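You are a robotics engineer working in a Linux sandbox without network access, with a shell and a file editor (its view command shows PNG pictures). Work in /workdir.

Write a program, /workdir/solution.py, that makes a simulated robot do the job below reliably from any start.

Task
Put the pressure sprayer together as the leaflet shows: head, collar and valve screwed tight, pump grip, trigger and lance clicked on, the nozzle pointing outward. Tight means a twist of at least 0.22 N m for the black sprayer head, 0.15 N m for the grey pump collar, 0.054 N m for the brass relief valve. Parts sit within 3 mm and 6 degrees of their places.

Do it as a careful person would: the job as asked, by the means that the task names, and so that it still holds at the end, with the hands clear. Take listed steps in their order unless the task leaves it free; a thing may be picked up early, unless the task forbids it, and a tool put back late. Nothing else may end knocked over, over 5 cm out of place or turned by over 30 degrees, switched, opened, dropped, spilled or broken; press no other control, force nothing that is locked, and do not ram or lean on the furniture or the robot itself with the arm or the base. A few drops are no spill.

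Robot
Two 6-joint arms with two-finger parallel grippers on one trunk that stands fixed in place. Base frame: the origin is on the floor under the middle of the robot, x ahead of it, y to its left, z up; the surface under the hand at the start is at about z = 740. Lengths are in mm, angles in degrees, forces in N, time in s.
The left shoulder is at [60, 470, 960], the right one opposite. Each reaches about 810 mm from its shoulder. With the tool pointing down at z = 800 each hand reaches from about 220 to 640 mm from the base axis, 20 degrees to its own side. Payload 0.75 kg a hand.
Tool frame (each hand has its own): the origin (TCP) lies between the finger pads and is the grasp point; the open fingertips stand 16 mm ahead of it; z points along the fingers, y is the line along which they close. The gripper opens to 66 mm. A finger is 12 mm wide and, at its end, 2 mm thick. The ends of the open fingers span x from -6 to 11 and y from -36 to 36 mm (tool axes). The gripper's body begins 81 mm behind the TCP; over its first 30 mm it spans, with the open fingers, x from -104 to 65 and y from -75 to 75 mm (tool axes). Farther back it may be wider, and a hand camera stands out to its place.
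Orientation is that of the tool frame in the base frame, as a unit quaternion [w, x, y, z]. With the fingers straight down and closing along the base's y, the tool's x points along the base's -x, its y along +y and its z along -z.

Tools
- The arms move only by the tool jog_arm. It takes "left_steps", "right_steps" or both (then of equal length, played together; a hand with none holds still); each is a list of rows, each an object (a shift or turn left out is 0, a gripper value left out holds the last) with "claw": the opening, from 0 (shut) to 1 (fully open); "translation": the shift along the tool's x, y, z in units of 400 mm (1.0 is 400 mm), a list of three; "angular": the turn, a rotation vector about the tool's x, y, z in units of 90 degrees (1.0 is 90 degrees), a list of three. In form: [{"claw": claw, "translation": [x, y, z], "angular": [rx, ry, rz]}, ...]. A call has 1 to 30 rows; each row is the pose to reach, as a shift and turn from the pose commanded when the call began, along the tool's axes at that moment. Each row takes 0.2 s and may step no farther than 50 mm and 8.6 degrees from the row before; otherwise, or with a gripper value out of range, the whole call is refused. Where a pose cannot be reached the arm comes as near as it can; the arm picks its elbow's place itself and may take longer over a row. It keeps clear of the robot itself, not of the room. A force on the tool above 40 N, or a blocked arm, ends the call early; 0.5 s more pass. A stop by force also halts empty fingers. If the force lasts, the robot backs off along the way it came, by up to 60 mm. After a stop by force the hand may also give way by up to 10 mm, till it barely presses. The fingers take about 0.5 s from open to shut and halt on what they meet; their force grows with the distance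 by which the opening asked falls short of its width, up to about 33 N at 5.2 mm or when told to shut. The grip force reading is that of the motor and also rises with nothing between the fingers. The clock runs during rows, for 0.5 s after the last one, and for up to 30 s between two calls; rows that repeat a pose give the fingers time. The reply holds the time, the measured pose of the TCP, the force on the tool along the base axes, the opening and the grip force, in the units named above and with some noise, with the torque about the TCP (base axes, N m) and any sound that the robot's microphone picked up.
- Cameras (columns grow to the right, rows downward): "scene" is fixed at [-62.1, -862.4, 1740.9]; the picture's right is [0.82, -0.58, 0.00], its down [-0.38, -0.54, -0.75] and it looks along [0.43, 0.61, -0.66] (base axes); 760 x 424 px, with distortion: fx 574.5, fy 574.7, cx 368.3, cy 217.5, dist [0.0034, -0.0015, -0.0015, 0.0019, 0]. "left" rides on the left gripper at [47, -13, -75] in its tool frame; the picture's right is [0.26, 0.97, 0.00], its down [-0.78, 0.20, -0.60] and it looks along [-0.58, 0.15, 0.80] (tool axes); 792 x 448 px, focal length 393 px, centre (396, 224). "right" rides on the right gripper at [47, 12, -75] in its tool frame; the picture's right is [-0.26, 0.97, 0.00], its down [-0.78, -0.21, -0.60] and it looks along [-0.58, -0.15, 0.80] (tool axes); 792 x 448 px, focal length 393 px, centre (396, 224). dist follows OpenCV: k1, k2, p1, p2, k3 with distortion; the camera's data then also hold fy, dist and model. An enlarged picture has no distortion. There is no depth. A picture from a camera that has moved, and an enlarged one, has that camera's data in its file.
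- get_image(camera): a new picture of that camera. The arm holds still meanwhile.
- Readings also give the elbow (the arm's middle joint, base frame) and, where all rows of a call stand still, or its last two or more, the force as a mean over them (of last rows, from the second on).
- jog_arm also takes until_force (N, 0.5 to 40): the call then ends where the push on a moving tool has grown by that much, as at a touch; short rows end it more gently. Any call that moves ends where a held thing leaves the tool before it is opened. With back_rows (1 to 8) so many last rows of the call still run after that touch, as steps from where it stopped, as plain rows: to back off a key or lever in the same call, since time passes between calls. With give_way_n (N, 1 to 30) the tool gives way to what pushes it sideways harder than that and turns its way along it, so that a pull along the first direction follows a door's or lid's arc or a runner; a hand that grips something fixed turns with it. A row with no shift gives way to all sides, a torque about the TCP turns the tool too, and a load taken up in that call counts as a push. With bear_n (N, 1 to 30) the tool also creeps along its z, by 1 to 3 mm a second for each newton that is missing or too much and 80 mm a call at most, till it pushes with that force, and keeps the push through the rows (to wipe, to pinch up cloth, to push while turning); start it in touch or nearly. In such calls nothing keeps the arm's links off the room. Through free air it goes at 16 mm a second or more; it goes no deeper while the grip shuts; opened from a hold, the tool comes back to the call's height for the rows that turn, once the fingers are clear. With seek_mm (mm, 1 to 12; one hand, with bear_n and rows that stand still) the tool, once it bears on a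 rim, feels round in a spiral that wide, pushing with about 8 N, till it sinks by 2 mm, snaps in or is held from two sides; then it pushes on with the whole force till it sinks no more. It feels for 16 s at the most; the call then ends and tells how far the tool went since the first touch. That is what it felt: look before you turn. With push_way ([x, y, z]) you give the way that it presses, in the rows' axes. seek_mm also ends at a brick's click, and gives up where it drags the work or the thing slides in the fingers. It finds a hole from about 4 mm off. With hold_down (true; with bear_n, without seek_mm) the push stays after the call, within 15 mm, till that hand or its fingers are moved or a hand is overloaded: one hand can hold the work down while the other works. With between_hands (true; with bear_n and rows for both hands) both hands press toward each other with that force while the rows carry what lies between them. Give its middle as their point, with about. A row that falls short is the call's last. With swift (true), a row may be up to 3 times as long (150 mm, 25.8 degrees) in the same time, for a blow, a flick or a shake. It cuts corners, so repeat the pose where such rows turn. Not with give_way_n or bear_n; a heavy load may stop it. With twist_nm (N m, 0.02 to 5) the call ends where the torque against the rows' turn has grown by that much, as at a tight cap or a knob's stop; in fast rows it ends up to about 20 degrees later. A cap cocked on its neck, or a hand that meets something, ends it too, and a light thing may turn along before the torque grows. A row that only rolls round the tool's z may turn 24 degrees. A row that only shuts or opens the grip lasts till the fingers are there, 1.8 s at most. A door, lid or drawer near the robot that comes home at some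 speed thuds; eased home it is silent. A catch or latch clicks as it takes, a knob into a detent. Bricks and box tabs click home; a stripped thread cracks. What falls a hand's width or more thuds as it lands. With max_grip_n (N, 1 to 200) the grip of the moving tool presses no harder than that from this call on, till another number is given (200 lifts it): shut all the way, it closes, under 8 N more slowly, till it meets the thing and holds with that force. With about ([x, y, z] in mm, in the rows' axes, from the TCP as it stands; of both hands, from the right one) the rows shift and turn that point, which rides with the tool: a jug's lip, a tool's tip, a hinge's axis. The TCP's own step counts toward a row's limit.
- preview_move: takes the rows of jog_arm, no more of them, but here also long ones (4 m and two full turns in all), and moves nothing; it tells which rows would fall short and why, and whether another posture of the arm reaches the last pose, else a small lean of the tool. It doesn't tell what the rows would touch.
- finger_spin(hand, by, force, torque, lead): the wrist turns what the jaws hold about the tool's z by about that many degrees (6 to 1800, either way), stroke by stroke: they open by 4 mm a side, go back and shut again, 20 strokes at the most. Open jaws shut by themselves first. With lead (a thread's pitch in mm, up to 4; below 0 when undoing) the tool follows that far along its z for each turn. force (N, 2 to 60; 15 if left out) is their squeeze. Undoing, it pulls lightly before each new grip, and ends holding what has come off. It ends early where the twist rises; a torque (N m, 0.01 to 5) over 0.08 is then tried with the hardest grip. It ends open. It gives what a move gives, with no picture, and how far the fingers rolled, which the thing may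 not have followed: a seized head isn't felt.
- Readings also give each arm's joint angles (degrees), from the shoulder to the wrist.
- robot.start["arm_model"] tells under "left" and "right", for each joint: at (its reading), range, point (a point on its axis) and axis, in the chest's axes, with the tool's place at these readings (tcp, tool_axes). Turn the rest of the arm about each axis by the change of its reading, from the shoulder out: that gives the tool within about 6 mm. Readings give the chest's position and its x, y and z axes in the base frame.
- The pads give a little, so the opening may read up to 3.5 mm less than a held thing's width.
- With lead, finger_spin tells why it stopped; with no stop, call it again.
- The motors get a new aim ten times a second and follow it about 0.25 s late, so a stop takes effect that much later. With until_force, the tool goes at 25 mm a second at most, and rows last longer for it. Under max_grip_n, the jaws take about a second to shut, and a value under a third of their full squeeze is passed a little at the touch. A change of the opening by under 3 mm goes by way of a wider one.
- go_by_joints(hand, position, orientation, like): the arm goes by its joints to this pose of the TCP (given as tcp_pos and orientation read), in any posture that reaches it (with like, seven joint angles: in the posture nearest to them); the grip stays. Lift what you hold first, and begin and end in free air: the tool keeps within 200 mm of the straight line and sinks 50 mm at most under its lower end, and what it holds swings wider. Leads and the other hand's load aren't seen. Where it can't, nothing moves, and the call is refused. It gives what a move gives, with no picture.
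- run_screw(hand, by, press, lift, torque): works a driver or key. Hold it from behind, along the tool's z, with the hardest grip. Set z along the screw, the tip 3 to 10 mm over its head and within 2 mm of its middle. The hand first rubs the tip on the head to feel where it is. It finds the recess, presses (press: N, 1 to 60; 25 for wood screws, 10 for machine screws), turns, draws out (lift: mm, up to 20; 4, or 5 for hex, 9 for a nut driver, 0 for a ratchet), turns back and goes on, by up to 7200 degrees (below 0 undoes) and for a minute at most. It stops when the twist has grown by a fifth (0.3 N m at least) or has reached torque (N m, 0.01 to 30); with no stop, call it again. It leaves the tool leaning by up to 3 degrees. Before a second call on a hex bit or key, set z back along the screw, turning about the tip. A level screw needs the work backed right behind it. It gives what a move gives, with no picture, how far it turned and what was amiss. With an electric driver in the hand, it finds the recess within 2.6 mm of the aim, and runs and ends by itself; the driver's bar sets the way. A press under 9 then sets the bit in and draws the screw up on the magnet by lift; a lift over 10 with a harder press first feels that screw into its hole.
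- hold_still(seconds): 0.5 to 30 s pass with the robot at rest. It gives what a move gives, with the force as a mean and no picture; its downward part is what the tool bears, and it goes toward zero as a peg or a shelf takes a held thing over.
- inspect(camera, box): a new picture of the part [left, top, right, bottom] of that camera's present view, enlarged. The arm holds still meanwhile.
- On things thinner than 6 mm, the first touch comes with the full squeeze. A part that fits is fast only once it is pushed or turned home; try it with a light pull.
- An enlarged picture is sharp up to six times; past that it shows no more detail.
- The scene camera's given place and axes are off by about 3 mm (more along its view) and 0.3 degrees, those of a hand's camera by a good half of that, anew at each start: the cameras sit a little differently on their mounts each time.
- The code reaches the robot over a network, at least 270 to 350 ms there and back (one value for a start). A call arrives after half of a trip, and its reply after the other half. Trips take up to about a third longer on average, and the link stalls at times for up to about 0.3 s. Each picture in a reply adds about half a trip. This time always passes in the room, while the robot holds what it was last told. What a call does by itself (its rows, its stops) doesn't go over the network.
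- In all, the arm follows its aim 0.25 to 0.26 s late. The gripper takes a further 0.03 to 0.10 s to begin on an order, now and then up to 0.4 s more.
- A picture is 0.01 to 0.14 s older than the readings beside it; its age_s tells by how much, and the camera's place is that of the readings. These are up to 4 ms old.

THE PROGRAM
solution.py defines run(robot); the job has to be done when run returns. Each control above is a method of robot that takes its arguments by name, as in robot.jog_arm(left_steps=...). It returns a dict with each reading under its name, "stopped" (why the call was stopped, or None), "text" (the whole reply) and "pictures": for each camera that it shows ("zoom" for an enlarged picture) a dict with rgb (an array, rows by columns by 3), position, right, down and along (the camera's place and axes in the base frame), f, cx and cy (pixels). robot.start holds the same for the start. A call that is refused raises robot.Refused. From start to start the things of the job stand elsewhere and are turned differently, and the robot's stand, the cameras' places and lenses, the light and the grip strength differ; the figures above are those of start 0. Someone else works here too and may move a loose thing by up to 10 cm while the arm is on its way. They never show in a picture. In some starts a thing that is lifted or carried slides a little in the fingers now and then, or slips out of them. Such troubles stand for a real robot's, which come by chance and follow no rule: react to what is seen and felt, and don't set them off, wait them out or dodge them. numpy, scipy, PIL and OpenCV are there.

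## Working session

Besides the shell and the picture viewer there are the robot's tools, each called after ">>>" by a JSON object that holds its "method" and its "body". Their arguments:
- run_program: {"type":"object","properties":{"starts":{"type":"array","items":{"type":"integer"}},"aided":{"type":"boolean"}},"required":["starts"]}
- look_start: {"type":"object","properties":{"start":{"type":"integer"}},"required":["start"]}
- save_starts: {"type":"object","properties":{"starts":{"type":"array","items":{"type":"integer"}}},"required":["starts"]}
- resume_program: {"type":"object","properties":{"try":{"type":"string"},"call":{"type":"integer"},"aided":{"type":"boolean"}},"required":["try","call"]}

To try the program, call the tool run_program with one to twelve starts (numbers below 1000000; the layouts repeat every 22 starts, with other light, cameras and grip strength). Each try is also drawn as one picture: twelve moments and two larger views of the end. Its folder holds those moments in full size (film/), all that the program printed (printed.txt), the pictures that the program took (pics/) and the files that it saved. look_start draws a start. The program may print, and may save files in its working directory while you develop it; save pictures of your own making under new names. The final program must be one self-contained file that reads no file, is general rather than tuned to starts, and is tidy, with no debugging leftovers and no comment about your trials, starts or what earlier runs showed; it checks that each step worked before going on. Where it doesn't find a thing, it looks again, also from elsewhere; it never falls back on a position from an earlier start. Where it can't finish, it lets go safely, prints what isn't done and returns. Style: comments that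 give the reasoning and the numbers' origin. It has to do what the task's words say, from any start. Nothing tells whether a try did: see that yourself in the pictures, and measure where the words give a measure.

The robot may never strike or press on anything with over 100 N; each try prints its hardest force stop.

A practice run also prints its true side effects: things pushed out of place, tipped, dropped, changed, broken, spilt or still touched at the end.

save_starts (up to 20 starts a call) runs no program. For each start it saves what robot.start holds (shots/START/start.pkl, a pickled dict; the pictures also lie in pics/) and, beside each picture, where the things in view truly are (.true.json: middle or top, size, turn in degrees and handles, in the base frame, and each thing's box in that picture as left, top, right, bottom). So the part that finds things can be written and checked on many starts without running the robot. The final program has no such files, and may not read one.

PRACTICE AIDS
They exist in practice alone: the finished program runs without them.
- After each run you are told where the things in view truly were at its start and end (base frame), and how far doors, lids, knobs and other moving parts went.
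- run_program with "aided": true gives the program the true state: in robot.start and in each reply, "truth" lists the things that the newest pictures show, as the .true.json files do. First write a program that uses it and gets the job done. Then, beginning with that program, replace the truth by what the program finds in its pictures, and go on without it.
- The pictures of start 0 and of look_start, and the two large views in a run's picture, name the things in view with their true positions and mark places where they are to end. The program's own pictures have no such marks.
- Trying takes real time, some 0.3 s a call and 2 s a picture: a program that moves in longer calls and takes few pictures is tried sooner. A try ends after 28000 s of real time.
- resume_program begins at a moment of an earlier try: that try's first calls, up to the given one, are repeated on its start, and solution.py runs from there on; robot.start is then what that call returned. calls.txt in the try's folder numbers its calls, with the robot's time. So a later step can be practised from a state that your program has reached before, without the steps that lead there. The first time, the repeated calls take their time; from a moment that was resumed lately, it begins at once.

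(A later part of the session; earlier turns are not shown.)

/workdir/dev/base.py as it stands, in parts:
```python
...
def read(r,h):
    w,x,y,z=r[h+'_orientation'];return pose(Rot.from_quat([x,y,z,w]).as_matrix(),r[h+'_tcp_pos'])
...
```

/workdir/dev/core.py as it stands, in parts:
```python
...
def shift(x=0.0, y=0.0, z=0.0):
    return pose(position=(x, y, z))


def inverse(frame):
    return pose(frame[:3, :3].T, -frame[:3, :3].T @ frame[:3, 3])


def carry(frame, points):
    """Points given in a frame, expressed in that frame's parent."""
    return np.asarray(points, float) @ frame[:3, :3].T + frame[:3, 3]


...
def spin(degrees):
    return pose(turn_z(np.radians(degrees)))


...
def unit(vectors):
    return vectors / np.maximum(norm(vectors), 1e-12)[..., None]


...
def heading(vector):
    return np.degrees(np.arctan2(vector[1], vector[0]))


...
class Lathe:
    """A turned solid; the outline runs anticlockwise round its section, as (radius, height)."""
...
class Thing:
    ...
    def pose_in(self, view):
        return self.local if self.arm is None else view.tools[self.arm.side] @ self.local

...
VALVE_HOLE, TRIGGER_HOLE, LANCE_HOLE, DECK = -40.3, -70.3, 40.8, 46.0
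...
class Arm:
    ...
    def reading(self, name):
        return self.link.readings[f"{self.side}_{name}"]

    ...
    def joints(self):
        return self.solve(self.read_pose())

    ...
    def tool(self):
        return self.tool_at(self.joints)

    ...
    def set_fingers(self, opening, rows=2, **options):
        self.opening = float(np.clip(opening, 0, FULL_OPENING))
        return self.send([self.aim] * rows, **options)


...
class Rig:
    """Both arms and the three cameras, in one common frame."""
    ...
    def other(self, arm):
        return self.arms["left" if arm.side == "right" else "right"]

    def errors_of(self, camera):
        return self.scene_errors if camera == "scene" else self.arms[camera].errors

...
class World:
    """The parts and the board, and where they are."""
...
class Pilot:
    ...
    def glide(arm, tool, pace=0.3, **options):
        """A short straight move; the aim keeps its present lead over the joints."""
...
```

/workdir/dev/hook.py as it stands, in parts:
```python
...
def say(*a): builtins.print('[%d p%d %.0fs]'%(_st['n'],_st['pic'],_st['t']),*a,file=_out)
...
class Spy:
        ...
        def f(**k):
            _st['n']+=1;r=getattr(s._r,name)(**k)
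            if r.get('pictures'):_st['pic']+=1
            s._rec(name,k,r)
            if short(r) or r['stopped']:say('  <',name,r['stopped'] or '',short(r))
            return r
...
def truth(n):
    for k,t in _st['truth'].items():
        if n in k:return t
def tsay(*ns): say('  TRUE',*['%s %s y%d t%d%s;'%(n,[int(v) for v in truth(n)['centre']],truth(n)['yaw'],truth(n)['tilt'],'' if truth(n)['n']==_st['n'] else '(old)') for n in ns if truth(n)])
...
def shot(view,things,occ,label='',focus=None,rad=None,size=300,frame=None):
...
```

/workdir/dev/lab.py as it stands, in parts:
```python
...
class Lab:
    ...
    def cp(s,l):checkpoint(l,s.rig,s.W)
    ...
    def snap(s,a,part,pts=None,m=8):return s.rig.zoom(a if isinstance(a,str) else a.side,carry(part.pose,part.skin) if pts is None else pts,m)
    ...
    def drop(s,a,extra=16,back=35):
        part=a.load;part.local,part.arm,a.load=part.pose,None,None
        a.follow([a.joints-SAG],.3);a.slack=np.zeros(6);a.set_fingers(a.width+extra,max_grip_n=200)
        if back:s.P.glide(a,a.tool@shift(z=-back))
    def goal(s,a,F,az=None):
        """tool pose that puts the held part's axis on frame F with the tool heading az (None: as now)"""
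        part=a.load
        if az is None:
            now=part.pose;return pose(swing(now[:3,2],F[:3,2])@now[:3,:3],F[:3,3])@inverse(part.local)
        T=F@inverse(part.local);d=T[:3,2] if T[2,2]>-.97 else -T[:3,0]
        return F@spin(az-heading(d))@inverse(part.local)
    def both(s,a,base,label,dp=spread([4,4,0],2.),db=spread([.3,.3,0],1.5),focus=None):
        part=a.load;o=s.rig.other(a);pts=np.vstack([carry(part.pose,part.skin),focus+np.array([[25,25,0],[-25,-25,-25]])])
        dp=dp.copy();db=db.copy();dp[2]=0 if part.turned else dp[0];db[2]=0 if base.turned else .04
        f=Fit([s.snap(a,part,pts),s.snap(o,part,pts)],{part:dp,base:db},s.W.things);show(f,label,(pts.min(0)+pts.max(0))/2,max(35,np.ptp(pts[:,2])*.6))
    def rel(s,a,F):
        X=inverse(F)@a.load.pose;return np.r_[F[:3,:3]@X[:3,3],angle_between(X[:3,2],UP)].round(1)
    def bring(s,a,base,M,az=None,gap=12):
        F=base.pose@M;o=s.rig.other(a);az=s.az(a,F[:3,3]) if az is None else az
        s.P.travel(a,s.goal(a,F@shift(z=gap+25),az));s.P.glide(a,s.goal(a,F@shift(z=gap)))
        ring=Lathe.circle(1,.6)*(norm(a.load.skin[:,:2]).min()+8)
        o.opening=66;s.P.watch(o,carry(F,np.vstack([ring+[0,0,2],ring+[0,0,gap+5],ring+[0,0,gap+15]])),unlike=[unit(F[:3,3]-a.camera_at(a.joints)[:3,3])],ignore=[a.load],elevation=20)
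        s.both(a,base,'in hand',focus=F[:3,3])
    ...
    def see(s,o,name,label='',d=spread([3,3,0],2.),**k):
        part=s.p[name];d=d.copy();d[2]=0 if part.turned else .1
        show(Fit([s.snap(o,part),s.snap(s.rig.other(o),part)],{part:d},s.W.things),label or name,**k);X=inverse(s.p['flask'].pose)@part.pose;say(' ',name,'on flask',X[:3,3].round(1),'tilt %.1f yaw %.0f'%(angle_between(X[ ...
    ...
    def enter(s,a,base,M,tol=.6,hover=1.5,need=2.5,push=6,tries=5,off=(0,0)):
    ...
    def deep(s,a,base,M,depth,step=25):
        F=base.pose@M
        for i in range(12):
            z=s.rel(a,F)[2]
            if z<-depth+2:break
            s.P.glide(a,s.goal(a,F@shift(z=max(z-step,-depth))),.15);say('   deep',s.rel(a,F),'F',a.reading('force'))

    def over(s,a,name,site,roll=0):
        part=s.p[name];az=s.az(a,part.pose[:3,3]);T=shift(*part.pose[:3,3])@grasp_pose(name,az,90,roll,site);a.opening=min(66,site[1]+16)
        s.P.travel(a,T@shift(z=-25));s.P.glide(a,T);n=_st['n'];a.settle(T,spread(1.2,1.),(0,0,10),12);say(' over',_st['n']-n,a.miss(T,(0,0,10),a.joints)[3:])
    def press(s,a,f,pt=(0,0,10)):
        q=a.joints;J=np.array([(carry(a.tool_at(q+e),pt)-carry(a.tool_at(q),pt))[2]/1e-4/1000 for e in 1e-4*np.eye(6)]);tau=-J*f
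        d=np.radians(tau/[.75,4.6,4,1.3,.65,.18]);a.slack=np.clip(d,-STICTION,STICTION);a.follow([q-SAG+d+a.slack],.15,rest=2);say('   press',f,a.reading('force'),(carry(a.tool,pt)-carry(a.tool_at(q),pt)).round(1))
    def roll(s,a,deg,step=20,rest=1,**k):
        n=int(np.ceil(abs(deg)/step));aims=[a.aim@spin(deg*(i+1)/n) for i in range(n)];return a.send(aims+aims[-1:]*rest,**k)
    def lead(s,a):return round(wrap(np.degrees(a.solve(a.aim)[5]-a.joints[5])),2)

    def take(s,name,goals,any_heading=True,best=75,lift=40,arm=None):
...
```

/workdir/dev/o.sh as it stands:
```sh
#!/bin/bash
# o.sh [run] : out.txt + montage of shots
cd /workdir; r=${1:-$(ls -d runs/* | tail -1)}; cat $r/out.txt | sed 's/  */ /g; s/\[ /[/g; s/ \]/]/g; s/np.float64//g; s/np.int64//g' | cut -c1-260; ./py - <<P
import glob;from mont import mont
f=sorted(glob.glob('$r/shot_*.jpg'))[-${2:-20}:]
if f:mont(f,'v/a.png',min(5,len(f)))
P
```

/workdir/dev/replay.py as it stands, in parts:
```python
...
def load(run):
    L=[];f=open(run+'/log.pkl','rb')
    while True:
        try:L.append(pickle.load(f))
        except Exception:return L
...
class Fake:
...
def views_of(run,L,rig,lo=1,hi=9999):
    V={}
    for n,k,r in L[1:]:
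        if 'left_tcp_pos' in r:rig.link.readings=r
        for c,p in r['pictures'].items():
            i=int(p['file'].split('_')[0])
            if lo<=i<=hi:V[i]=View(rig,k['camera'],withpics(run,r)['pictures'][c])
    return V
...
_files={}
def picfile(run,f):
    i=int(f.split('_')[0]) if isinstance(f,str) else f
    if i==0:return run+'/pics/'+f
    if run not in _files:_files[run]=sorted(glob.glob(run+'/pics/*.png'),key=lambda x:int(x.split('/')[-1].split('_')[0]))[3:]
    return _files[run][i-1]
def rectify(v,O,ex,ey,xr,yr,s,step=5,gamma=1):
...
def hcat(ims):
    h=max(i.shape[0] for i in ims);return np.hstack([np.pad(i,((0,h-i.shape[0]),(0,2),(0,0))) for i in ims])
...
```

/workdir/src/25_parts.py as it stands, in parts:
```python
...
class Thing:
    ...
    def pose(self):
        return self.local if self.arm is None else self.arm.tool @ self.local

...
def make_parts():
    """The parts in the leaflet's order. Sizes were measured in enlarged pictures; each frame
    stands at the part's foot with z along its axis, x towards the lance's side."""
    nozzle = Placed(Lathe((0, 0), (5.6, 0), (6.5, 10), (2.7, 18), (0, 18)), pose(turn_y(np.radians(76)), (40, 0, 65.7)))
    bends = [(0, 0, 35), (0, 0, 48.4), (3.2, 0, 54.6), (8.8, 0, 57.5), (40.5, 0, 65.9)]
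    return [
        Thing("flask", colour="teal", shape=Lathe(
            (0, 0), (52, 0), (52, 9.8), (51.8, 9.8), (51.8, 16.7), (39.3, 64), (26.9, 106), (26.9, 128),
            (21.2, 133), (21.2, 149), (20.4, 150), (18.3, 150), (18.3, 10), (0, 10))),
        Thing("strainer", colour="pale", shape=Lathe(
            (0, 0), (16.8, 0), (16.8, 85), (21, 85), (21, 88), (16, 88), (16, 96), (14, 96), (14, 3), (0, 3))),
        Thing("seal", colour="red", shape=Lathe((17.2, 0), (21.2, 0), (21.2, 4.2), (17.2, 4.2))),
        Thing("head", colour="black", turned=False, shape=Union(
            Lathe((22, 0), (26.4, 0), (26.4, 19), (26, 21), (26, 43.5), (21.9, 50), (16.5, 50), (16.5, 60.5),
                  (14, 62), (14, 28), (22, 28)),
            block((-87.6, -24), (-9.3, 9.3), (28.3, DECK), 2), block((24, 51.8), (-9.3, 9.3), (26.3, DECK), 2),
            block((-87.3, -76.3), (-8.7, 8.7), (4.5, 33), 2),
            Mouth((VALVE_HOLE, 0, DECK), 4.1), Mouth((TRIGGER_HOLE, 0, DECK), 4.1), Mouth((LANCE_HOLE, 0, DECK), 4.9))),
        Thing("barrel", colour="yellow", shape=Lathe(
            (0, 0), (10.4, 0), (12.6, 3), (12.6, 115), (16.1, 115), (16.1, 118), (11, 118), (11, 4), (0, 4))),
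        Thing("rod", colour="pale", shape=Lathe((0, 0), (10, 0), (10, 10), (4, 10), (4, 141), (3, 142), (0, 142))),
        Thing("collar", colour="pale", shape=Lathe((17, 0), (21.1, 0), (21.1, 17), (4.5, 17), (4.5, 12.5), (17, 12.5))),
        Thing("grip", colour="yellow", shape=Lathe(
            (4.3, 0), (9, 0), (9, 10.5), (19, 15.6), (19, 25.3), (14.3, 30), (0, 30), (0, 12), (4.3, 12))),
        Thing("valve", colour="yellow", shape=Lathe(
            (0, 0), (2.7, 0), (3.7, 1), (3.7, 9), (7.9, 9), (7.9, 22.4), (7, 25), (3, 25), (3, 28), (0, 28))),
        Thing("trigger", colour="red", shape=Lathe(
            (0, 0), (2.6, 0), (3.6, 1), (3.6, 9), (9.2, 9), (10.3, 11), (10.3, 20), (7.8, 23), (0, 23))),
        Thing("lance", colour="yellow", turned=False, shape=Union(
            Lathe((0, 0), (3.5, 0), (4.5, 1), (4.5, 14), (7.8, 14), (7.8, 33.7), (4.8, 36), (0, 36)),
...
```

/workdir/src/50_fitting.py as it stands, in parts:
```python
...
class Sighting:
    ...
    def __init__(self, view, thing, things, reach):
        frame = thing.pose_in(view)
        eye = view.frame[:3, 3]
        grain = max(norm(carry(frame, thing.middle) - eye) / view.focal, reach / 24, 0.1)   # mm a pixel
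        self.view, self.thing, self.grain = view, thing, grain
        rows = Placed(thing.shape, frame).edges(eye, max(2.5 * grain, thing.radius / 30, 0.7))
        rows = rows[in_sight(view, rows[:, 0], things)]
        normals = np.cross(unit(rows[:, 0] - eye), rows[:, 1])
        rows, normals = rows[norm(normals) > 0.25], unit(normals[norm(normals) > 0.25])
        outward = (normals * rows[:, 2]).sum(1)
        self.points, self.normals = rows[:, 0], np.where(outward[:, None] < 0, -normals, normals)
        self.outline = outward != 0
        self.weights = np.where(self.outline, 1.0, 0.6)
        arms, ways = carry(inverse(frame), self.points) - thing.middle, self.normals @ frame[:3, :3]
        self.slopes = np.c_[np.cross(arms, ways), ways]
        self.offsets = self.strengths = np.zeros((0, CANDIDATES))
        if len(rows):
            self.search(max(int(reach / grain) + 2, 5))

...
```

View /workdir/v/a.png

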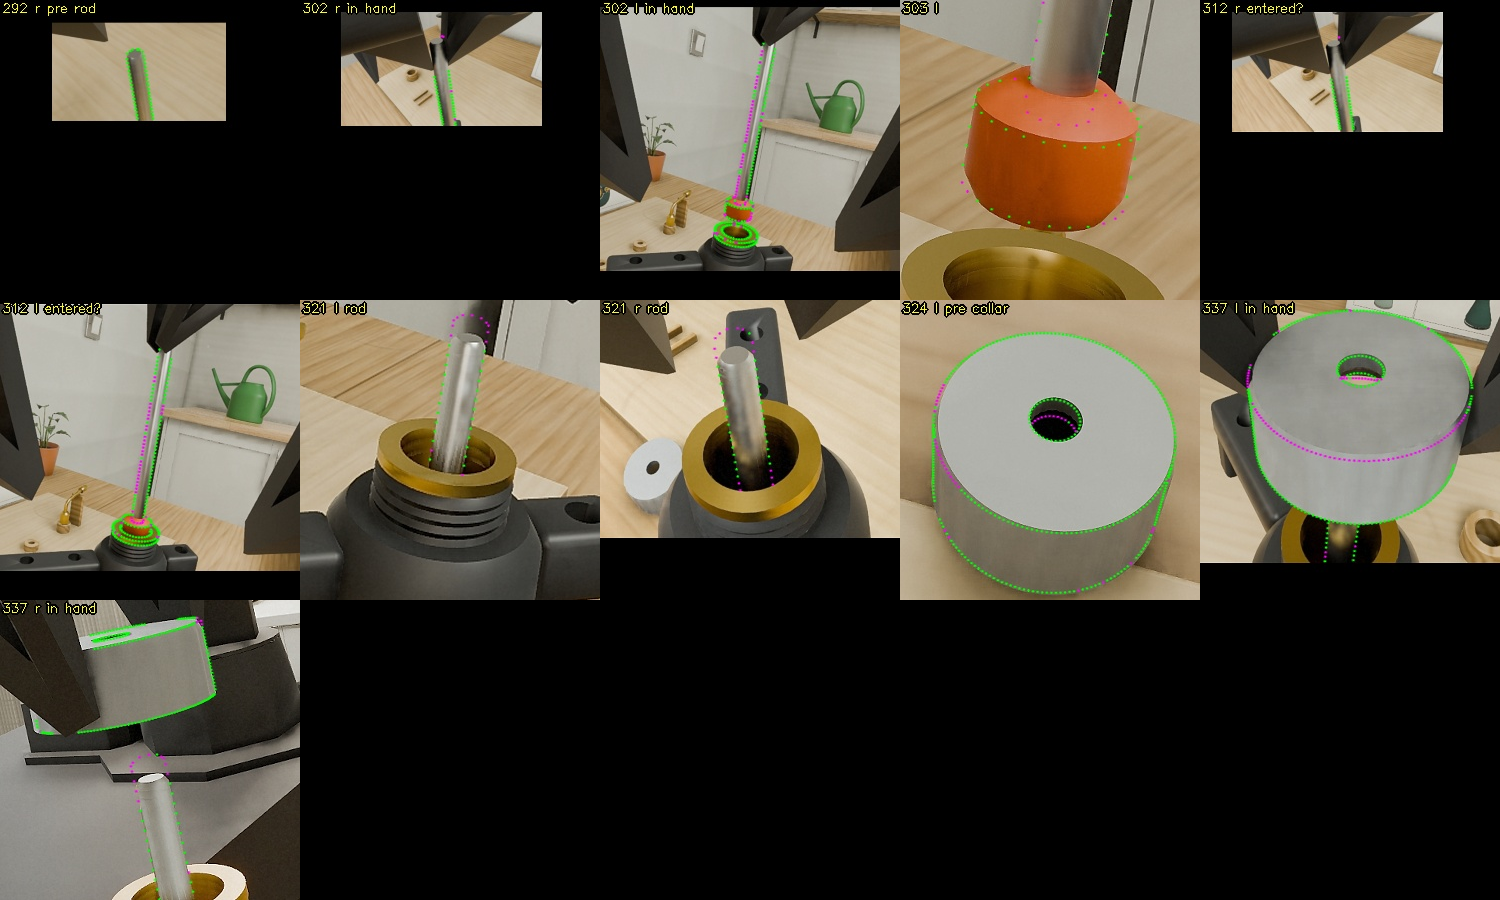

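```bash
cd /workdir; cat dev/refine.py | head -30; cat >> dev/replay.py <<'E'
def at_cp(run,label):
    """rig, world and the run's views, with the state of that checkpoint"""
    S=pickle.load(open('runs/%s/cp_%s.pkl'%(run,label),'rb'));rig=Rig(Fake(pickle.load(open(S['start'],'rb'))));W=World()
    for c,e in S['err'].items():rig.errors_of(c)[:]=e
    for t in [*W.parts.values(),*W.fixtures.values()]:t.local=S['things'][t.name]
    for s,a in rig.arms.items():
        l=S['arms'][s][3]
        if l:W.parts[l].arm=a
    L=load('runs/'+run);return rig,W,views_of('runs/'+run,L,rig)
def side(v,t,xr,yr,s=14,step=2):
    F=t.pose_in(v);ez=F[:3,2];ex=unit(np.cross(ez,v.frame[:3,3]-F[:3,3]));return rectify(v,F[:3,3],ex,ez,xr,yr,s,step)
E
python3 - <<'E'
s=open('/workdir/dev/replay.py').read()
s=s.replace("key=lambda x:int(x.split('/')[-1].split('_')[0]))[3:]","key=lambda x:int(x.split('/')[-1].split('_')[0]));_files[run]=[x for x in _files[run] if '/000_' not in x]")
open('/workdir/dev/replay.py','w').write(s)
E
ls runs/028_start23/pics | grep png | tr '\n' ' '
cat > /tmp/t.py <<'E'
from replay import *
rig,W,V=at_cp('028_start23','rod');print(list(V));a=side(V[4],W.parts['rod'],(-14,14),(-6,24),18)
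rig,W,V=at_cp('028_start23','collar');b=side(V[11],W.parts['rod'],(-10,10),(116,146),18);c=side(V[11],W.parts['collar'],(-25,25),(-5,25),14)
cv2.imwrite('v/a.png',hcat([a,b,c]))
E
./py /tmp/t.py
```

```text
from replay import *
from scipy.optimize import least_squares
from scipy.spatial import cKDTree
import copy
def shifted(f):
    out=[]
    for v,o in zip(f.views,f.state[6*len(f.movers):].reshape(-1,3)):
        v=copy.copy(v);v.frame=shift(*o)@v.frame;out.append(v)
    return out
def refine(name,par,make,groups,rounds=(1.5,1.,.6),occ=(),yaw=False,sig=1.5):
    """groups: list of [views, pose]"""
    par=dict(par);p0=np.array(list(par.values()),float)
    for reach in rounds:
        data=[]
        for g in groups:
            th=Thing(name,make(**par));th.local=g[1];f=Fit(g[0],{th:spread([.2,.2,1 if yaw else 0],.5)},occ);g[1]=th.local;g[2:]=[shifted(f),th,f.quality[th]]
            for v in g[2]:
                s=Sighting(v,th,list(occ)+[th],reach)
                if len(s.points)<10:continue
                w=s.strengths*np.exp(-(s.offsets/reach)**2);k=w.argmax(1);i=np.arange(len(k));ok=(s.strengths[i,k]>.4)&(abs(s.offsets[i,k])<reach)
                P=(s.points+s.normals*s.offsets[i,k][:,None])[ok];B=inverse(th.local)
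                data.append((carry(B,v.frame[:3,3]),carry(B,P),carry(B,s.points[ok]),s.normals[ok]@th.local[:3,:3],s.weights[ok]**2))
        n=len(p0)
        def res(x):
            sh=make(*x[:n]);out=[(x[:n]-p0)/sig*.3,x[n:]*.3]
            for (eye,P,Q,N,w),o in zip(data,x[n:].reshape(-1,3)):
                E=sh.edges(eye,.5);nn=unit(np.cross(E[:,0]-eye,E[:,1]))
                F=lambda p,m:np.c_[p,2*(m[:,:,None]*m[:,None,:]).reshape(-1,9)]
                j=cKDTree(F(E[:,0],nn)).query(F(Q,N))[1];m=nn[j]*np.sign((nn[j]*N).sum(1))[:,None]
                out.append(((P+o-E[j,0])*m).sum(1)*w)
340_zoom.png 343_zoom.png 353_zoom.png 354_zoom.png 355_zoom.png 363_zoom.png 364_zoom.png 372_zoom.png 373_zoom.png 377_zoom.png 390_zoom.png 391_zoom.png [1, 2, 3, 4, 5, 6, 7, 8, 9, 10, 11]
```

View /workdir/v/a.png

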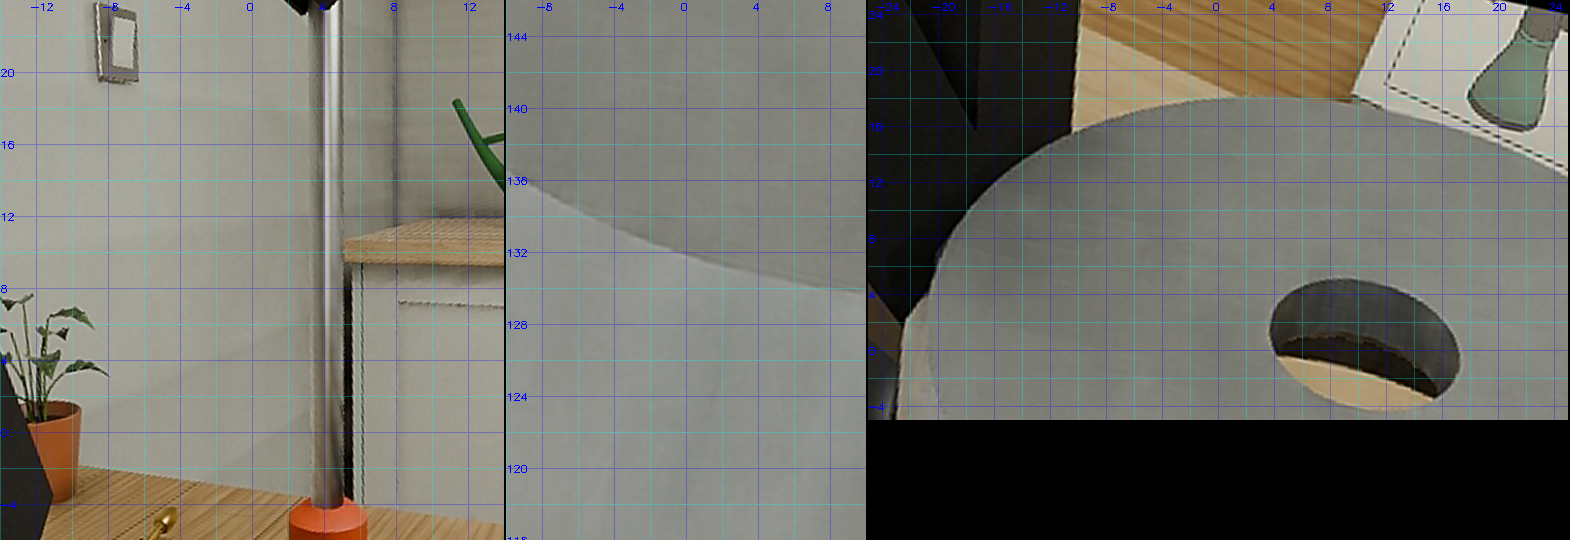

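```bash
cd /workdir && python3 - <<'E'
s=open('/workdir/dev/replay.py').read()
s=s.replace("_files[run]=[x for x in _files[run] if '/000_' not in x]","_files[run]=_files[run][len(pickle.load(open(run+'/log.pkl','rb'))[2]['pictures']):]")
open('/workdir/dev/replay.py','w').write(s)
E
./py /tmp/t.py
```

```text
[1, 2, 3, 4, 5, 6, 7, 8, 9, 10, 11]
```

View /workdir/v/a.png

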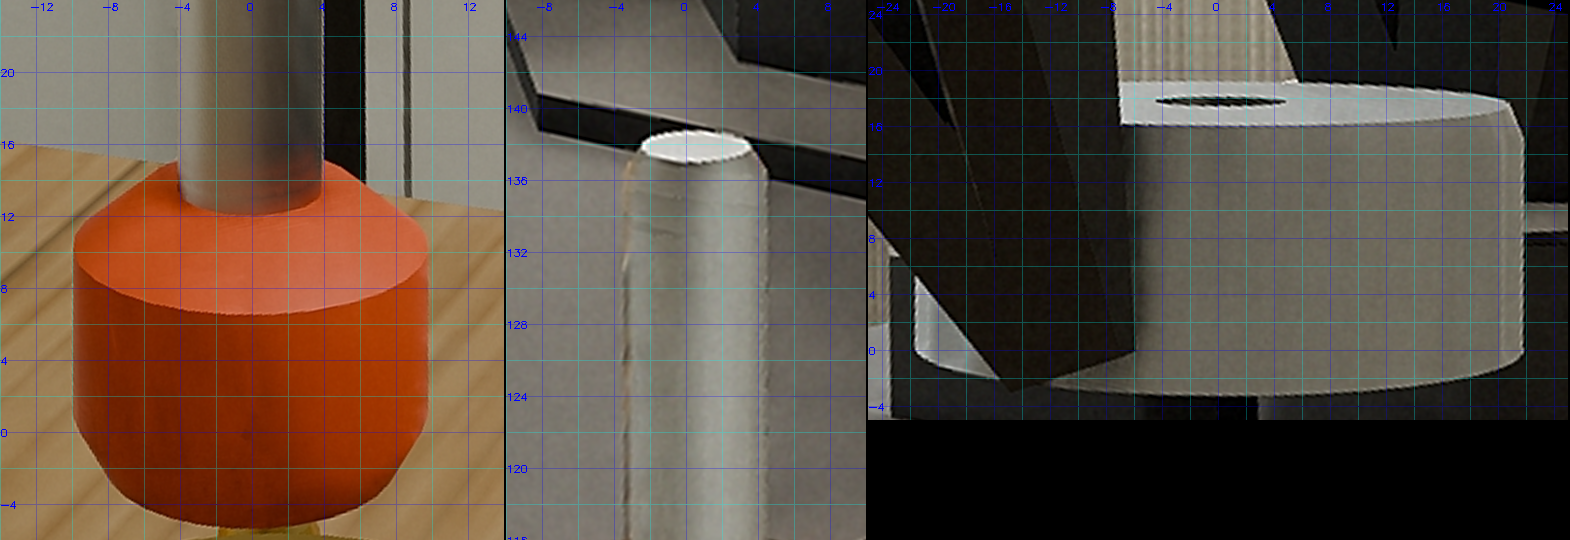

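```bash
cd /workdir && python3 - <<'E'
s=open('/workdir/src/25_parts.py').read()
s=s.replace("shape=Lathe((0, 0), (10, 0), (10, 10), (4, 10), (4, 141), (3, 142), (0, 142))),","shape=Lathe(\n            (0, 0), (8, 0), (10, 4), (10, 12.5), (4, 16), (4, 140.5), (3, 142), (0, 142))),")
s=s.replace("shape=Lathe((17, 0), (21.1, 0), (21.1, 17), (4.5, 17), (4.5, 12.5), (17, 12.5))),","shape=Lathe(\n            (17.5, 0), (21.2, 0), (21.2, 14.8), (20.2, 17), (4.5, 17), (4.5, 14), (17.5, 14))),")
s=s.replace("(16, 88), (16, 96), (14, 96)","(16, 88), (16, 94.5), (15, 96), (14, 96)")
open('/workdir/src/25_parts.py','w').write(s)
s=open('/workdir/src/50_fitting.py').read()
s=s.replace("max(2.5 * grain, thing.radius / 30, 0.7)","max(2.5 * grain, min(thing.radius / 30, 8 * grain), 0.7)")
open('/workdir/src/50_fitting.py','w').write(s)
E
cat > dev/x6.py <<'E'
def run(robot):
    s=Lab(robot,('028_start23','collar'));L,R,P,p=s.L,s.R,s.P,s.p;fl=p['flask'];h=p['head'];b=p['barrel'];rod=p['rod'];c=p['collar']
    rod.local=shift(z=-4)@rod.local;a=L;o=R
    F=shift(*carry(rod.pose,[0,0,142]));s.both(a,rod,'x',focus=F[:3,3]);F=shift(*carry(rod.pose,[0,0,128]));M=inverse(rod.pose)@F
    assert s.enter(a,rod,M,need=3,push=6);s.deep(a,rod,M,12)
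    F=h.pose@shift(z=62)
    for i in range(5):P.glide(L,s.goal(L,F@shift(z=s.rel(L,F)[2]-3.5)),.15);say(s.rel(L,F),L.reading('force'))
    s.both(L,h,'down',focus=F[:3,3]);tsay('collar','rod');s.drop(L);s.see(R,'collar');s.over(L,'collar',(9,42.4,8));s.cp('collar_on');T=L.tool;s.snap(R,h)
    def rep():t=truth('collar');f=truth('flask');say('q',round(np.degrees(L.joints[5]),1),'lead',s.lead(L),'M',L.reading('moment')[2],'F',L.reading('force')[2],(L.tool[:3,3]-T[:3,3]).round(1),'collar',t['yaw'],t['foot_top_z'][0],t['tilt'],'head',truth('head')['yaw'],'flask',f['yaw'],f['centre'][:2])
    done=0
    for k in range(5):
        s.roll(L,-150-np.degrees(L.joints[5]),23);L.set_fingers(0);s.press(L,12)
        for i in range(6):
            s.roll(L,50,12);rep();done+=s.lead(L)>1.2
            if done>1:break
        s.press(L,0);L.set_fingers(54)
        if done>1:break
    P.glide(L,L.tool@shift(z=-40));t=truth('head');h.local=shift(*h.pose[:3,3])@spin(t['yaw']);c.local=shift(*c.pose[:2,3],truth('collar')['foot_top_z'][0]);s.see(R,'head');s.see(R,'collar');s.see(R,'rod');s.cp('collar_tight')
E
./build dev/lab.py dev/x6.py
```

```text
(no output)
```

>>> {"method": "resume_program", "body": {"try": "028_start23", "call": 337, "aided": true}}

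```text
start 23: the program ran to its end; ended at 750 s after 86 calls; force stops 0; side effects: none; picture: runs/029_start23/film.png
truly, at the start (base frame, mm): teal sprayer flask middle [486.0, 43.0, 824.0], turned -66.0 degrees; white strainer tube middle [512.0, 429.0, 797.0], turned 64.0 degrees; red neck seal middle [470.0, 270.0, 759.0], turned -90.0 degrees; brass pump barrel middle [590.0, 378.0, 808.0], turned 150.0 degrees; piston rod middle [470.0, -90.0, 820.0], turned -90.0 degrees; black sprayer head middle [617.0, 183.0, 780.0], turned 157.0 degrees; grey pump collar middle [386.0, 162.0, 754.0], turned 158.0 degrees; yellow pump grip middle [309.0, -132.0, 755.0], turned -14.0 degrees; brass relief valve middle [478.0, -359.0, 761.0], turned -57.0 degrees; red thumb trigger middle [657.0, -86.0, 760.0], turned -86.0 degrees; brass spray lance middle [580.0, -285.0, 789.0], turned -90.0 degrees; sprayer kit board middle [560.0, 40.0, 776.0], turned -90.0 degrees
truly, at the end (base frame, mm): teal sprayer flask middle [337.0, -11.0, 815.0], turned 48.0 degrees; brass pump barrel middle [336.0, -11.0, 882.0], turned -79.0 degrees; piston rod middle [337.0, -11.0, 898.0], turned 90.0 degrees; black sprayer head middle [324.0, -24.0, 907.0], turned 46.0 degrees; grey pump collar middle [337.0, -11.0, 937.0], turned -32.0 degrees; yellow pump grip middle [309.0, -132.0, 755.0], turned -14.0 degrees; brass relief valve middle [478.0, -359.0, 761.0], turned -57.0 degrees; red thumb trigger middle [657.0, -86.0, 760.0], turned -86.0 degrees; brass spray lance middle [580.0, -285.0, 789.0], turned -90.0 degrees; sprayer kit board middle [560.0, 40.0, 776.0], turned -90.0 degrees
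```

```bash
cd /workdir; dev/o.sh | grep -v press
```

```text
[339 p2 607s] fit x collar q0.77 d[0.3 0.2 0.8] r[-0.3 -0.1 -0.] sd[0.1 0.1 0.1] rod q0.57 d[-0.3 -0.1 0.2] r[-0. -0. 0.] sd[0.4 0.2 0.4] cam [-0.7 -0. -0.3]
[349 p2 622s] hover 10 [0.1 -0.4 2.1 0.5]
[350 p2 623s] sink [0.7 -1.1 0.8 0.6] F [-2.7, 9.1, -1.1]
[351 p2 625s] sink [1.1 -1.7 0.7 0.5] F [0.3, -0.5, 2.1]
[352 p2 626s] sink [1.3 0.2 -4.9 1.2] F [-4.4, 11.2, -0.9]
[354 p4 626s] fit entered? collar q0.75 d[0. 0. 0.] r[-0.1 -0. 0.] sd[0.1 0.1 0.1] rod q0.54 d[0.3 -0. 0.] r[0.1 0. -0.] sd[0.5 0.5 0.3] cam [-0.6 0.1 0.1]
[354 p4 626s] seen [0.9 0.3 -4.9 1.2]
[355 p4 629s] deep [-1.3 -3. -11.5 0.4] F [5.6, -14.0, 2.0]
[356 p4 630s] [-0.7 -0.4 3.3 0.3] [5.4, -14.9, 0.4]
[357 p4 632s] [0.1 0.6 -1.2 0.3] [2.7, -6.2, 2.1]
[358 p4 634s] [0.4 0.1 -1.2 0.4] [2.3, -5.8, 7.5]
[359 p4 635s] [0.4 0.1 -1.4 0.3] [1.5, -6.7, 9.5]
[360 p4 636s] [0.4 -0. -1.4 0.3] [-3.2, 6.9, 4.7]
[362 p6 636s] fit down collar q0.77 d[0.2 -0.1 0.2] r[-0.8 -0.3 0.] sd[0.1 0.1 0.1] head q0.77 d[0.3 0. 0.5] r[-0.2 -0. 0.6] sd[0.1 0.1 0.2] cam [-0.5 0.4 0.2]
[362 p6 636s] TRUE collar [339, -8, 945] y-20 t0; rod [339, -8, 898] y-88 t0;
[367 p8 642s] fit collar collar q0.71 d[-0.8 1.1 0.2] r[0.2 -0.2 0.] sd[0.2 0.3 0.1] cam [1.4 -0.6 0.]
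[367 p8 642s] collar on flask [1.1 -1.9 196.8] tilt 0.5 yaw 180
[367 p8 642s] TRUE collar [339, -8, 945] y-20 t0; flask [339, -8, 815] y-131 t0;
[373 p8 654s] over 4 [-0.21 -0.22 -0.49]
[373 p8 654s] CHECKPOINT collar_on call 373
[378 p9 663s] q -101.1 lead 0.8 M 0.08 F 17.2 [-2.2 0.9 -2.2] collar -68.0 936.0 0 head -133.0 flask -132.0 [338.0, -7.0]
[379 p9 665s] q -50.7 lead 0.4 M 0.1 F 16.2 [-2.1 2. -2.7] collar -118.0 935.0 0 head -133.0 flask -132.0 [338.0, -7.0]
[380 p9 667s] q -0.8 lead 0.52 M 0.11 F 14.8 [-1.5 3. -3.2] collar -167.0 935.0 0 head -133.0 flask -132.0 [338.0, -7.0]
[381 p9 669s] q 49.2 lead 0.52 M 0.1 F 15.6 [-0.2 3. -3.8] collar 143.0 934.0 0 head -133.0 flask -132.0 [338.0, -7.0]
[382 p9 671s] q 99.3 lead 0.36 M 0.12 F 18.8 [1. 1.9 -4.4] collar 93.0 934.0 0 head -133.0 flask -132.0 [338.0, -7.0]
[383 p9 673s] q 149.3 lead 0.42 M 0.1 F 13.0 [0.4 1.1 -4.7] collar 43.0 933.0 0 head -133.0 flask -132.0 [338.0, -7.0]
[389 p9 687s] q -100.4 lead 0.45 M 0.13 F 16.2 [-1.5 1.1 -7.9] collar -6.0 933.0 0 head -133.0 flask -132.0 [339.0, -7.0]
[390 p9 689s] q -50.4 lead 0.48 M 0.12 F 16.8 [-1.6 2.1 -8.4] collar -56.0 933.0 0 head -133.0 flask -132.0 [339.0, -7.0]
[391 p9 691s] q -0.5 lead 0.53 M 0.17 F 20.3 [-1. 2.7 -9.2] collar -105.0 932.0 0 head -133.0 flask -132.0 [339.0, -7.0]
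[392 p9 693s] q 49.6 lead 0.47 M 0.15 F 16.6 [0. 2.6 -9.7] collar -155.0 932.0 0 head -133.0 flask -132.0 [339.0, -7.0]
[393 p9 695s] q 99.4 lead 0.63 M 0.13 F 17.9 [0.7 2.1 -10.2] collar 155.0 931.0 0 head -133.0 flask -132.0 [339.0, -7.0]
[394 p9 697s] q 149.5 lead 0.55 M 0.13 F 13.0 [0.5 1.3 -10.6] collar 105.0 931.0 0 head -133.0 flask -132.0 [339.0, -7.0]
[400 p9 710s] q -100.8 lead 0.77 M 0.36 F 18.6 [3.6 2.8 -12.2] collar 56.0 931.0 0 head -143.0 flask -141.0 [344.0, -5.0]
[401 p9 713s] q -50.7 lead 0.71 M 0.28 F 14.5 [3.8 2.4 -12.1] collar 6.0 930.0 0 head -162.0 flask -161.0 [344.0, -7.0]
[402 p9 715s] q -0.6 lead 0.57 M 0.11 F 14.7 [3. 1.9 -11.9] collar -44.0 930.0 0 head 156.0 flask 158.0 [343.0, -8.0]
[403 p9 717s] q 49.2 lead 0.8 M 0.24 F 14.9 [2.5 1.4 -12.] collar -94.0 930.0 0 head 152.0 flask 154.0 [341.0, -9.0]
[404 p9 719s] q 99.3 lead 0.75 M 0.21 F 20.1 [1.2 0.3 -11.9] collar -144.0 930.0 0 head 149.0 flask 150.0 [340.0, -9.0]
[405 p9 721s] q 149.1 lead 0.94 M 0.33 F 17.7 [0.3 -0.2 -12.1] collar 166.0 929.0 0 head 147.0 flask 149.0 [338.0, -9.0]
[411 p9 734s] q -100.8 lead 0.77 M 0.13 F 14.8 [-1.7 -1. -12.] collar 117.0 929.0 0 head 146.0 flask 148.0 [338.0, -9.0]
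[412 p9 736s] q -51.1 lead 1.0 M 0.48 F 17.6 [-1.9 0. -12.] collar 67.0 928.0 0 head 143.0 flask 145.0 [338.0, -9.0]
[413 p9 738s] q -1.3 lead 1.29 M 0.57 F 20.1 [-0.8 -0.4 -12.2] collar 18.0 928.0 0 head 95.0 flask 97.0 [339.0, -11.0]
[414 p9 740s] q 48.7 lead 1.28 M 0.62 F 17.6 [-2.1 -0.9 -12.3] collar -32.0 928.0 0 head 46.0 flask 48.0 [337.0, -11.0]
[419 p11 746s] fit head head q0.68 d[-3.3 -0.9 -0.7] r[0.8 0.1 0.2] sd[0.1 0.3 0.2] cam [-0.6 -0.7 0.2]
[419 p11 746s] head on flask [-2. -3.9 135.7] tilt 0.8 yaw 46
[419 p11 746s] TRUE head [324, -24, 907] y46 t0; flask [337, -11, 815] y48 t0;
[421 p13 746s] fit collar collar q0.70 d[-2.2 -3.3 1.] r[0.3 0.5 0.] sd[0.2 0.3 0.2] cam [-0. -2.1 -0.6]
[421 p13 746s] collar on flask [-1.2 -5.1 189.] tilt 0.6 yaw 0
[421 p13 746s] TRUE collar [337, -11, 937] y-32 t0; flask [337, -11, 815] y48 t0;
[423 p15 746s] fit rod rod q0.48 d[-0.8 -1.7 -0.1] r[1.4 -0.5 0.] sd[0.9 1.3 0.3] cam [-0.2 -0. 0.]
[423 p15 746s] rod on flask [-1.1 -1.4 87.2] tilt 1.5 yaw 2
[423 p15 746s] TRUE rod [337, -11, 898] y90 t0; flask [337, -11, 815] y48 t0;
[423 p15 746s] CHECKPOINT collar_tight call 423
```

View /workdir/v/a.png

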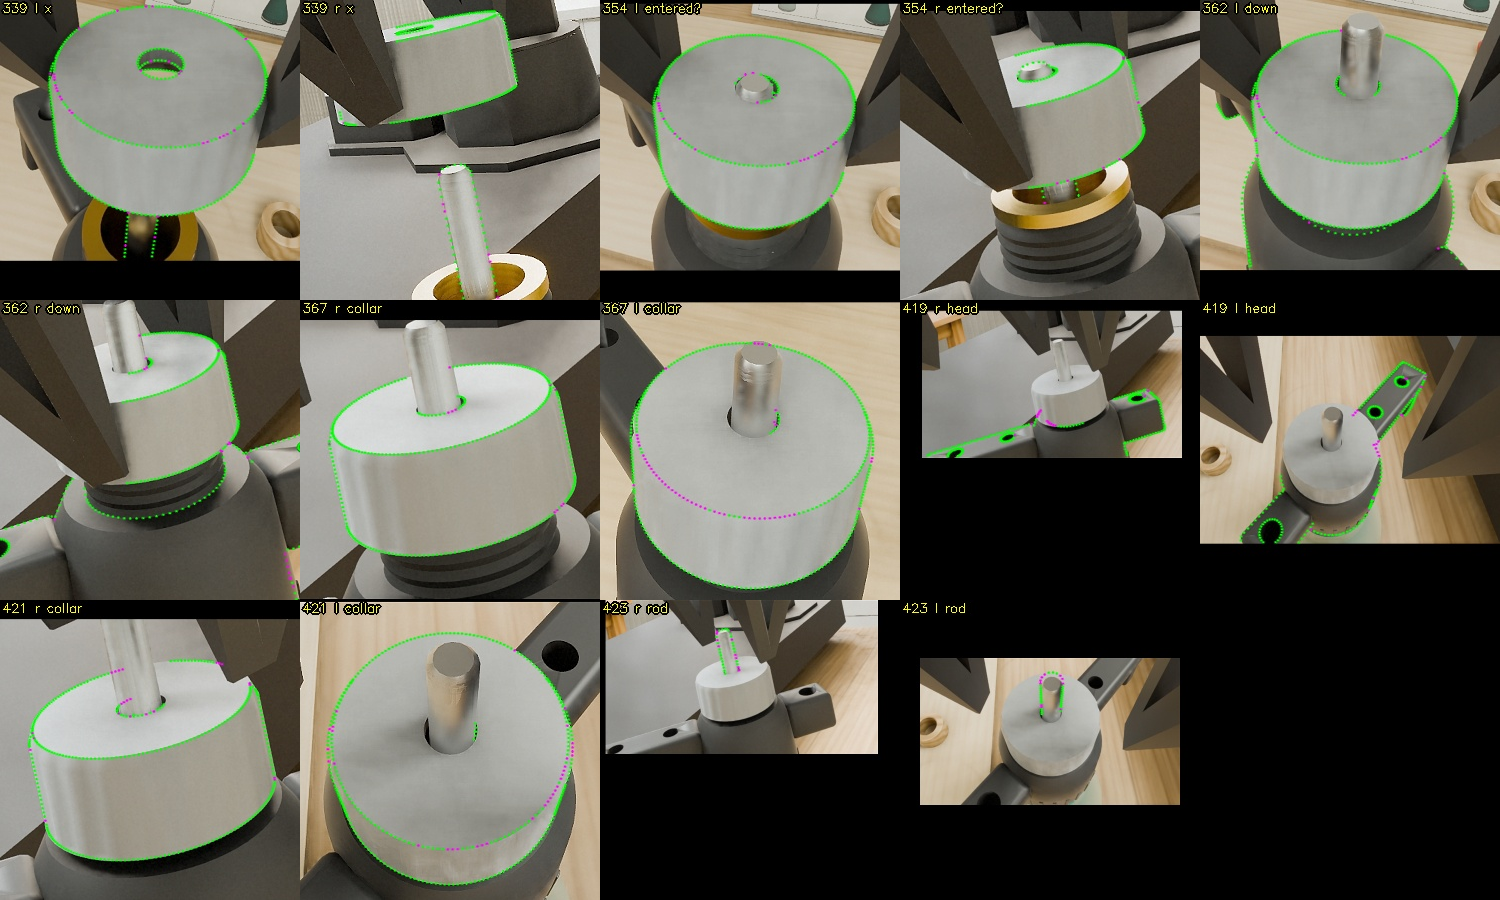

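```bash
cd /workdir
cat > dev/x6.py <<'E'
def run(robot):
    s=Lab(robot,('029_start23','collar_tight'));L,R,P,p=s.L,s.R,s.P,s.p;fl=p['flask'];h=p['head'];b=p['barrel'];rod=p['rod'];c=p['collar'];g=p['grip'];v=p['valve']
    fl.local=shift(*h.pose[:2,3],740);h.local=fl.pose@shift(z=136)@spin(heading(h.pose[:3,0]))
    for n,z in dict(strainer=65,seal=153,barrel=83,rod=87,collar=188.4).items():p[n].local=fl.pose@shift(z=z)
    M=shift(z=142);F=rod.pose@M
    a,az=s.take('grip',[F@shift(z=35),F@shift(z=-14)]);o=s.rig.other(a)
    s.bring(a,rod,M,az,gap=10);tsay('grip');s.cp('grip')
    assert s.enter(a,rod,M,need=2.5,push=6);F=rod.pose@M
    for i in range(3):P.glide(a,s.goal(a,F@shift(z=s.rel(a,F)[2]-3.5)),.15);say(s.rel(a,F),a.reading('force'))
    for f in (6,10,14,18,24):s.press(a,f);say(s.rel(a,F));tsay('grip')
    s.drop(a);s.see(o,'grip');s.see(o,'head');s.cp('grip_on')
    M=shift(VALVE_HOLE,0,DECK);F=h.pose@M
    a,az=s.take('valve',[F@shift(z=35),F@shift(z=-4)],best=60);o=s.rig.other(a)
    s.bring(a,h,M,az,gap=8);tsay('valve');s.cp('valve')
    shot(s.snap(o,v),[v],s.W.things)
E
./build dev/lab.py dev/x6.py
```

```text
(no output)
```

>>> {"method": "resume_program", "body": {"try": "029_start23", "call": 423, "aided": true}}

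```text
start 23: the program ran to its end; ended at 859 s after 56 calls; force stops 0; side effects: none; picture: runs/030_start23/film.png
truly, at the start (base frame, mm): teal sprayer flask middle [486.0, 43.0, 824.0], turned -66.0 degrees; white strainer tube middle [512.0, 429.0, 797.0], turned 64.0 degrees; red neck seal middle [470.0, 270.0, 759.0], turned -90.0 degrees; brass pump barrel middle [590.0, 378.0, 808.0], turned 150.0 degrees; piston rod middle [470.0, -90.0, 820.0], turned -90.0 degrees; black sprayer head middle [617.0, 183.0, 780.0], turned 157.0 degrees; grey pump collar middle [386.0, 162.0, 754.0], turned 158.0 degrees; yellow pump grip middle [309.0, -132.0, 755.0], turned -14.0 degrees; brass relief valve middle [478.0, -359.0, 761.0], turned -57.0 degrees; red thumb trigger middle [657.0, -86.0, 760.0], turned -86.0 degrees; brass spray lance middle [580.0, -285.0, 789.0], turned -90.0 degrees; sprayer kit board middle [560.0, 40.0, 776.0], turned -90.0 degrees
truly, at the end (base frame, mm): teal sprayer flask middle [336.0, -12.0, 815.0], turned 48.0 degrees; brass pump barrel middle [336.0, -12.0, 882.0], turned -79.0 degrees; piston rod middle [336.0, -12.0, 898.0], turned 90.0 degrees; black sprayer head middle [324.0, -25.0, 907.0], turned 46.0 degrees; grey pump collar middle [336.0, -12.0, 937.0], turned -32.0 degrees; yellow pump grip middle [336.0, -12.0, 970.0], turned -120.0 degrees; brass relief valve middle [526.0, -288.0, 761.0], turned -8.0 degrees; red thumb trigger middle [657.0, -86.0, 760.0], turned -86.0 degrees; brass spray lance middle [580.0, -285.0, 789.0], turned -90.0 degrees; sprayer kit board middle [560.0, 40.0, 776.0], turned -90.0 degrees
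```

```bash
cd /workdir; dev/o.sh
```

```text
[423 p0 749s] TAKE grip right 1.3s pitch 70 [45. 38. 95. 21. 60. -136.] [58. 22. 66. 1. 73. -5.]
[426 p1 761s] fit pre grip grip q0.78 d[-0.8 -0.1 -0.6] r[-0.1 -0.2 0.] sd[0.2 0.1 0.3] cam []
[430 p1 768s] settled 2 [0.38 0.19 0.43]
[432 p1 771s] width 36.6 force 32.8
[439 p3 788s] fit in hand grip q0.70 d[-0. -0.1 -0.4] r[0.7 -0.6 -0.] sd[0.2 0.1 0.2] rod q0.65 d[0.8 -0.1 0.] r[-0. 0. -0.] sd[0.3 0.4 0.4] cam [0.4 0.2 -0.2]
[439 p3 788s] TRUE grip [336, -12, 993] y-120 t0;
[439 p3 788s] CHECKPOINT grip call 439
[445 p3 798s] hover 6 [0.1 -0.3 1.3 0.6]
[446 p3 799s] sink [-0.9 -1.3 -2.3 1.3] F [-0.9, -1.0, 0.6]
[447 p3 800s] sink [-0.2 -0.7 -3. 1.1] F [-2.7, -3.4, 0.1]
[448 p3 802s] sink [-0.1 -0.6 -4.9 1.2] F [-1.6, -1.0, 2.3]
[450 p5 802s] fit entered? grip q0.70 d[0.1 -0.1 0.1] r[-0.2 -0.2 0.] sd[0.2 0.1 0.2] rod q0.55 d[-0.2 0. -0.] r[-0. -0. 0.] sd[0.4 0.5 1.] cam [0.4 0.5 -0.3]
[450 p5 802s] seen [-0.1 -0.6 -4.8 1.5]
[451 p5 804s] [0.5 0.6 -8.7 0.4] [6.7, 9.0, 1.9]
[452 p5 806s] [0.6 0.6 -11.4 0.1] [8.5, 9.7, 1.3]
[453 p5 808s] [1.3 0.3 -14.4 0.5] [4.7, 8.4, 4.2]
[454 p5 810s] < jog_arm heard: snap
[454 p5 810s] press 6 [1.0, 1.5, 9.1] [-1.2 -2. -0.8]
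[454 p5 810s] [-0. -1.8 -15.1 0.4]
[454 p5 810s] TRUE grip [336, -12, 969] y-120 t0;
[455 p5 811s] press 10 [5.2, 7.3, 14.0] [-0.2 -0.2 -0.1]
[455 p5 811s] [-0.2 -2. -15.2 0.5]
[455 p5 811s] TRUE grip [336, -13, 969] y-120 t0;
[456 p5 813s] press 14 [2.8, 4.1, 16.0] [-0.8 -1.4 -0.]
[456 p5 813s] [-1. -3.6 -15.2 0.8]
[456 p5 813s] TRUE grip [335, -14, 970] y-121 t1;
[457 p5 814s] press 18 [5.6, 6.6, 22.9] [-0.7 -0.6 0.4]
[457 p5 814s] [-1.8 -4.2 -14.8 0.9]
[457 p5 814s] TRUE grip [335, -15, 970] y-121 t1;
[458 p5 816s] press 24 [5.0, 9.3, 28.2] [-0.8 -1.7 0.3]
[458 p5 816s] [-2.7 -6.1 -14.5 1.4]
[458 p5 816s] TRUE grip [334, -16, 970] y-120 t2;
[463 p7 821s] fit grip grip q0.71 d[-3.8 0.7 -0.1] r[-0.2 0.3 0.] sd[0.4 0.2 0.2] cam [-0.2 -1.1 0.3]
[463 p7 821s] grip on flask [-0.3 -2.7 214.2] tilt 1.0 yaw -106
[463 p7 821s] TRUE grip [336, -12, 970] y-120 t0; flask [336, -12, 815] y48 t0;
[465 p9 821s] fit head head q0.79 d[-1.3 -1.2 -0.] r[0.3 0.2 -0.] sd[0.2 0.3 0.2] cam [0.1 0. -0.]
[465 p9 821s] head on flask [-0.2 -1.7 135.9] tilt 0.3 yaw 46
[465 p9 821s] TRUE head [324, -25, 907] y46 t0; flask [336, -12, 815] y48 t0;
[465 p9 821s] CHECKPOINT grip_on call 465
[465 p9 821s] TAKE valve right 0.2s pitch 60 [28. 31. 110. -48. 41. 107.] [59. 9. 97. 3. 44. -7.]
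[468 p10 834s] fit pre valve valve q0.05 d[-1.1 -0.3 -0.1] r[0. -0. -0.] sd[0.4 0.5 0.6] cam []
[470 p10 839s] settled 0 [0.52 0.22 0.62]
[472 p10 842s] width 0.0 force 25.6
[478 p12 857s] fit in hand valve q0.19 d[-0.3 0.5 4.] r[1.4 -0.1 -0.] sd[0.3 0.3 0.3] head q0.75 d[0.5 -0.3 -0.1] r[-0.1 0. 0.1] sd[0.3 0.1 0.3] cam [0. -0.1 -0.1]
[478 p12 857s] TRUE valve [526, -288, 761] y-8 t180;
[478 p12 857s] CHECKPOINT valve call 478
```

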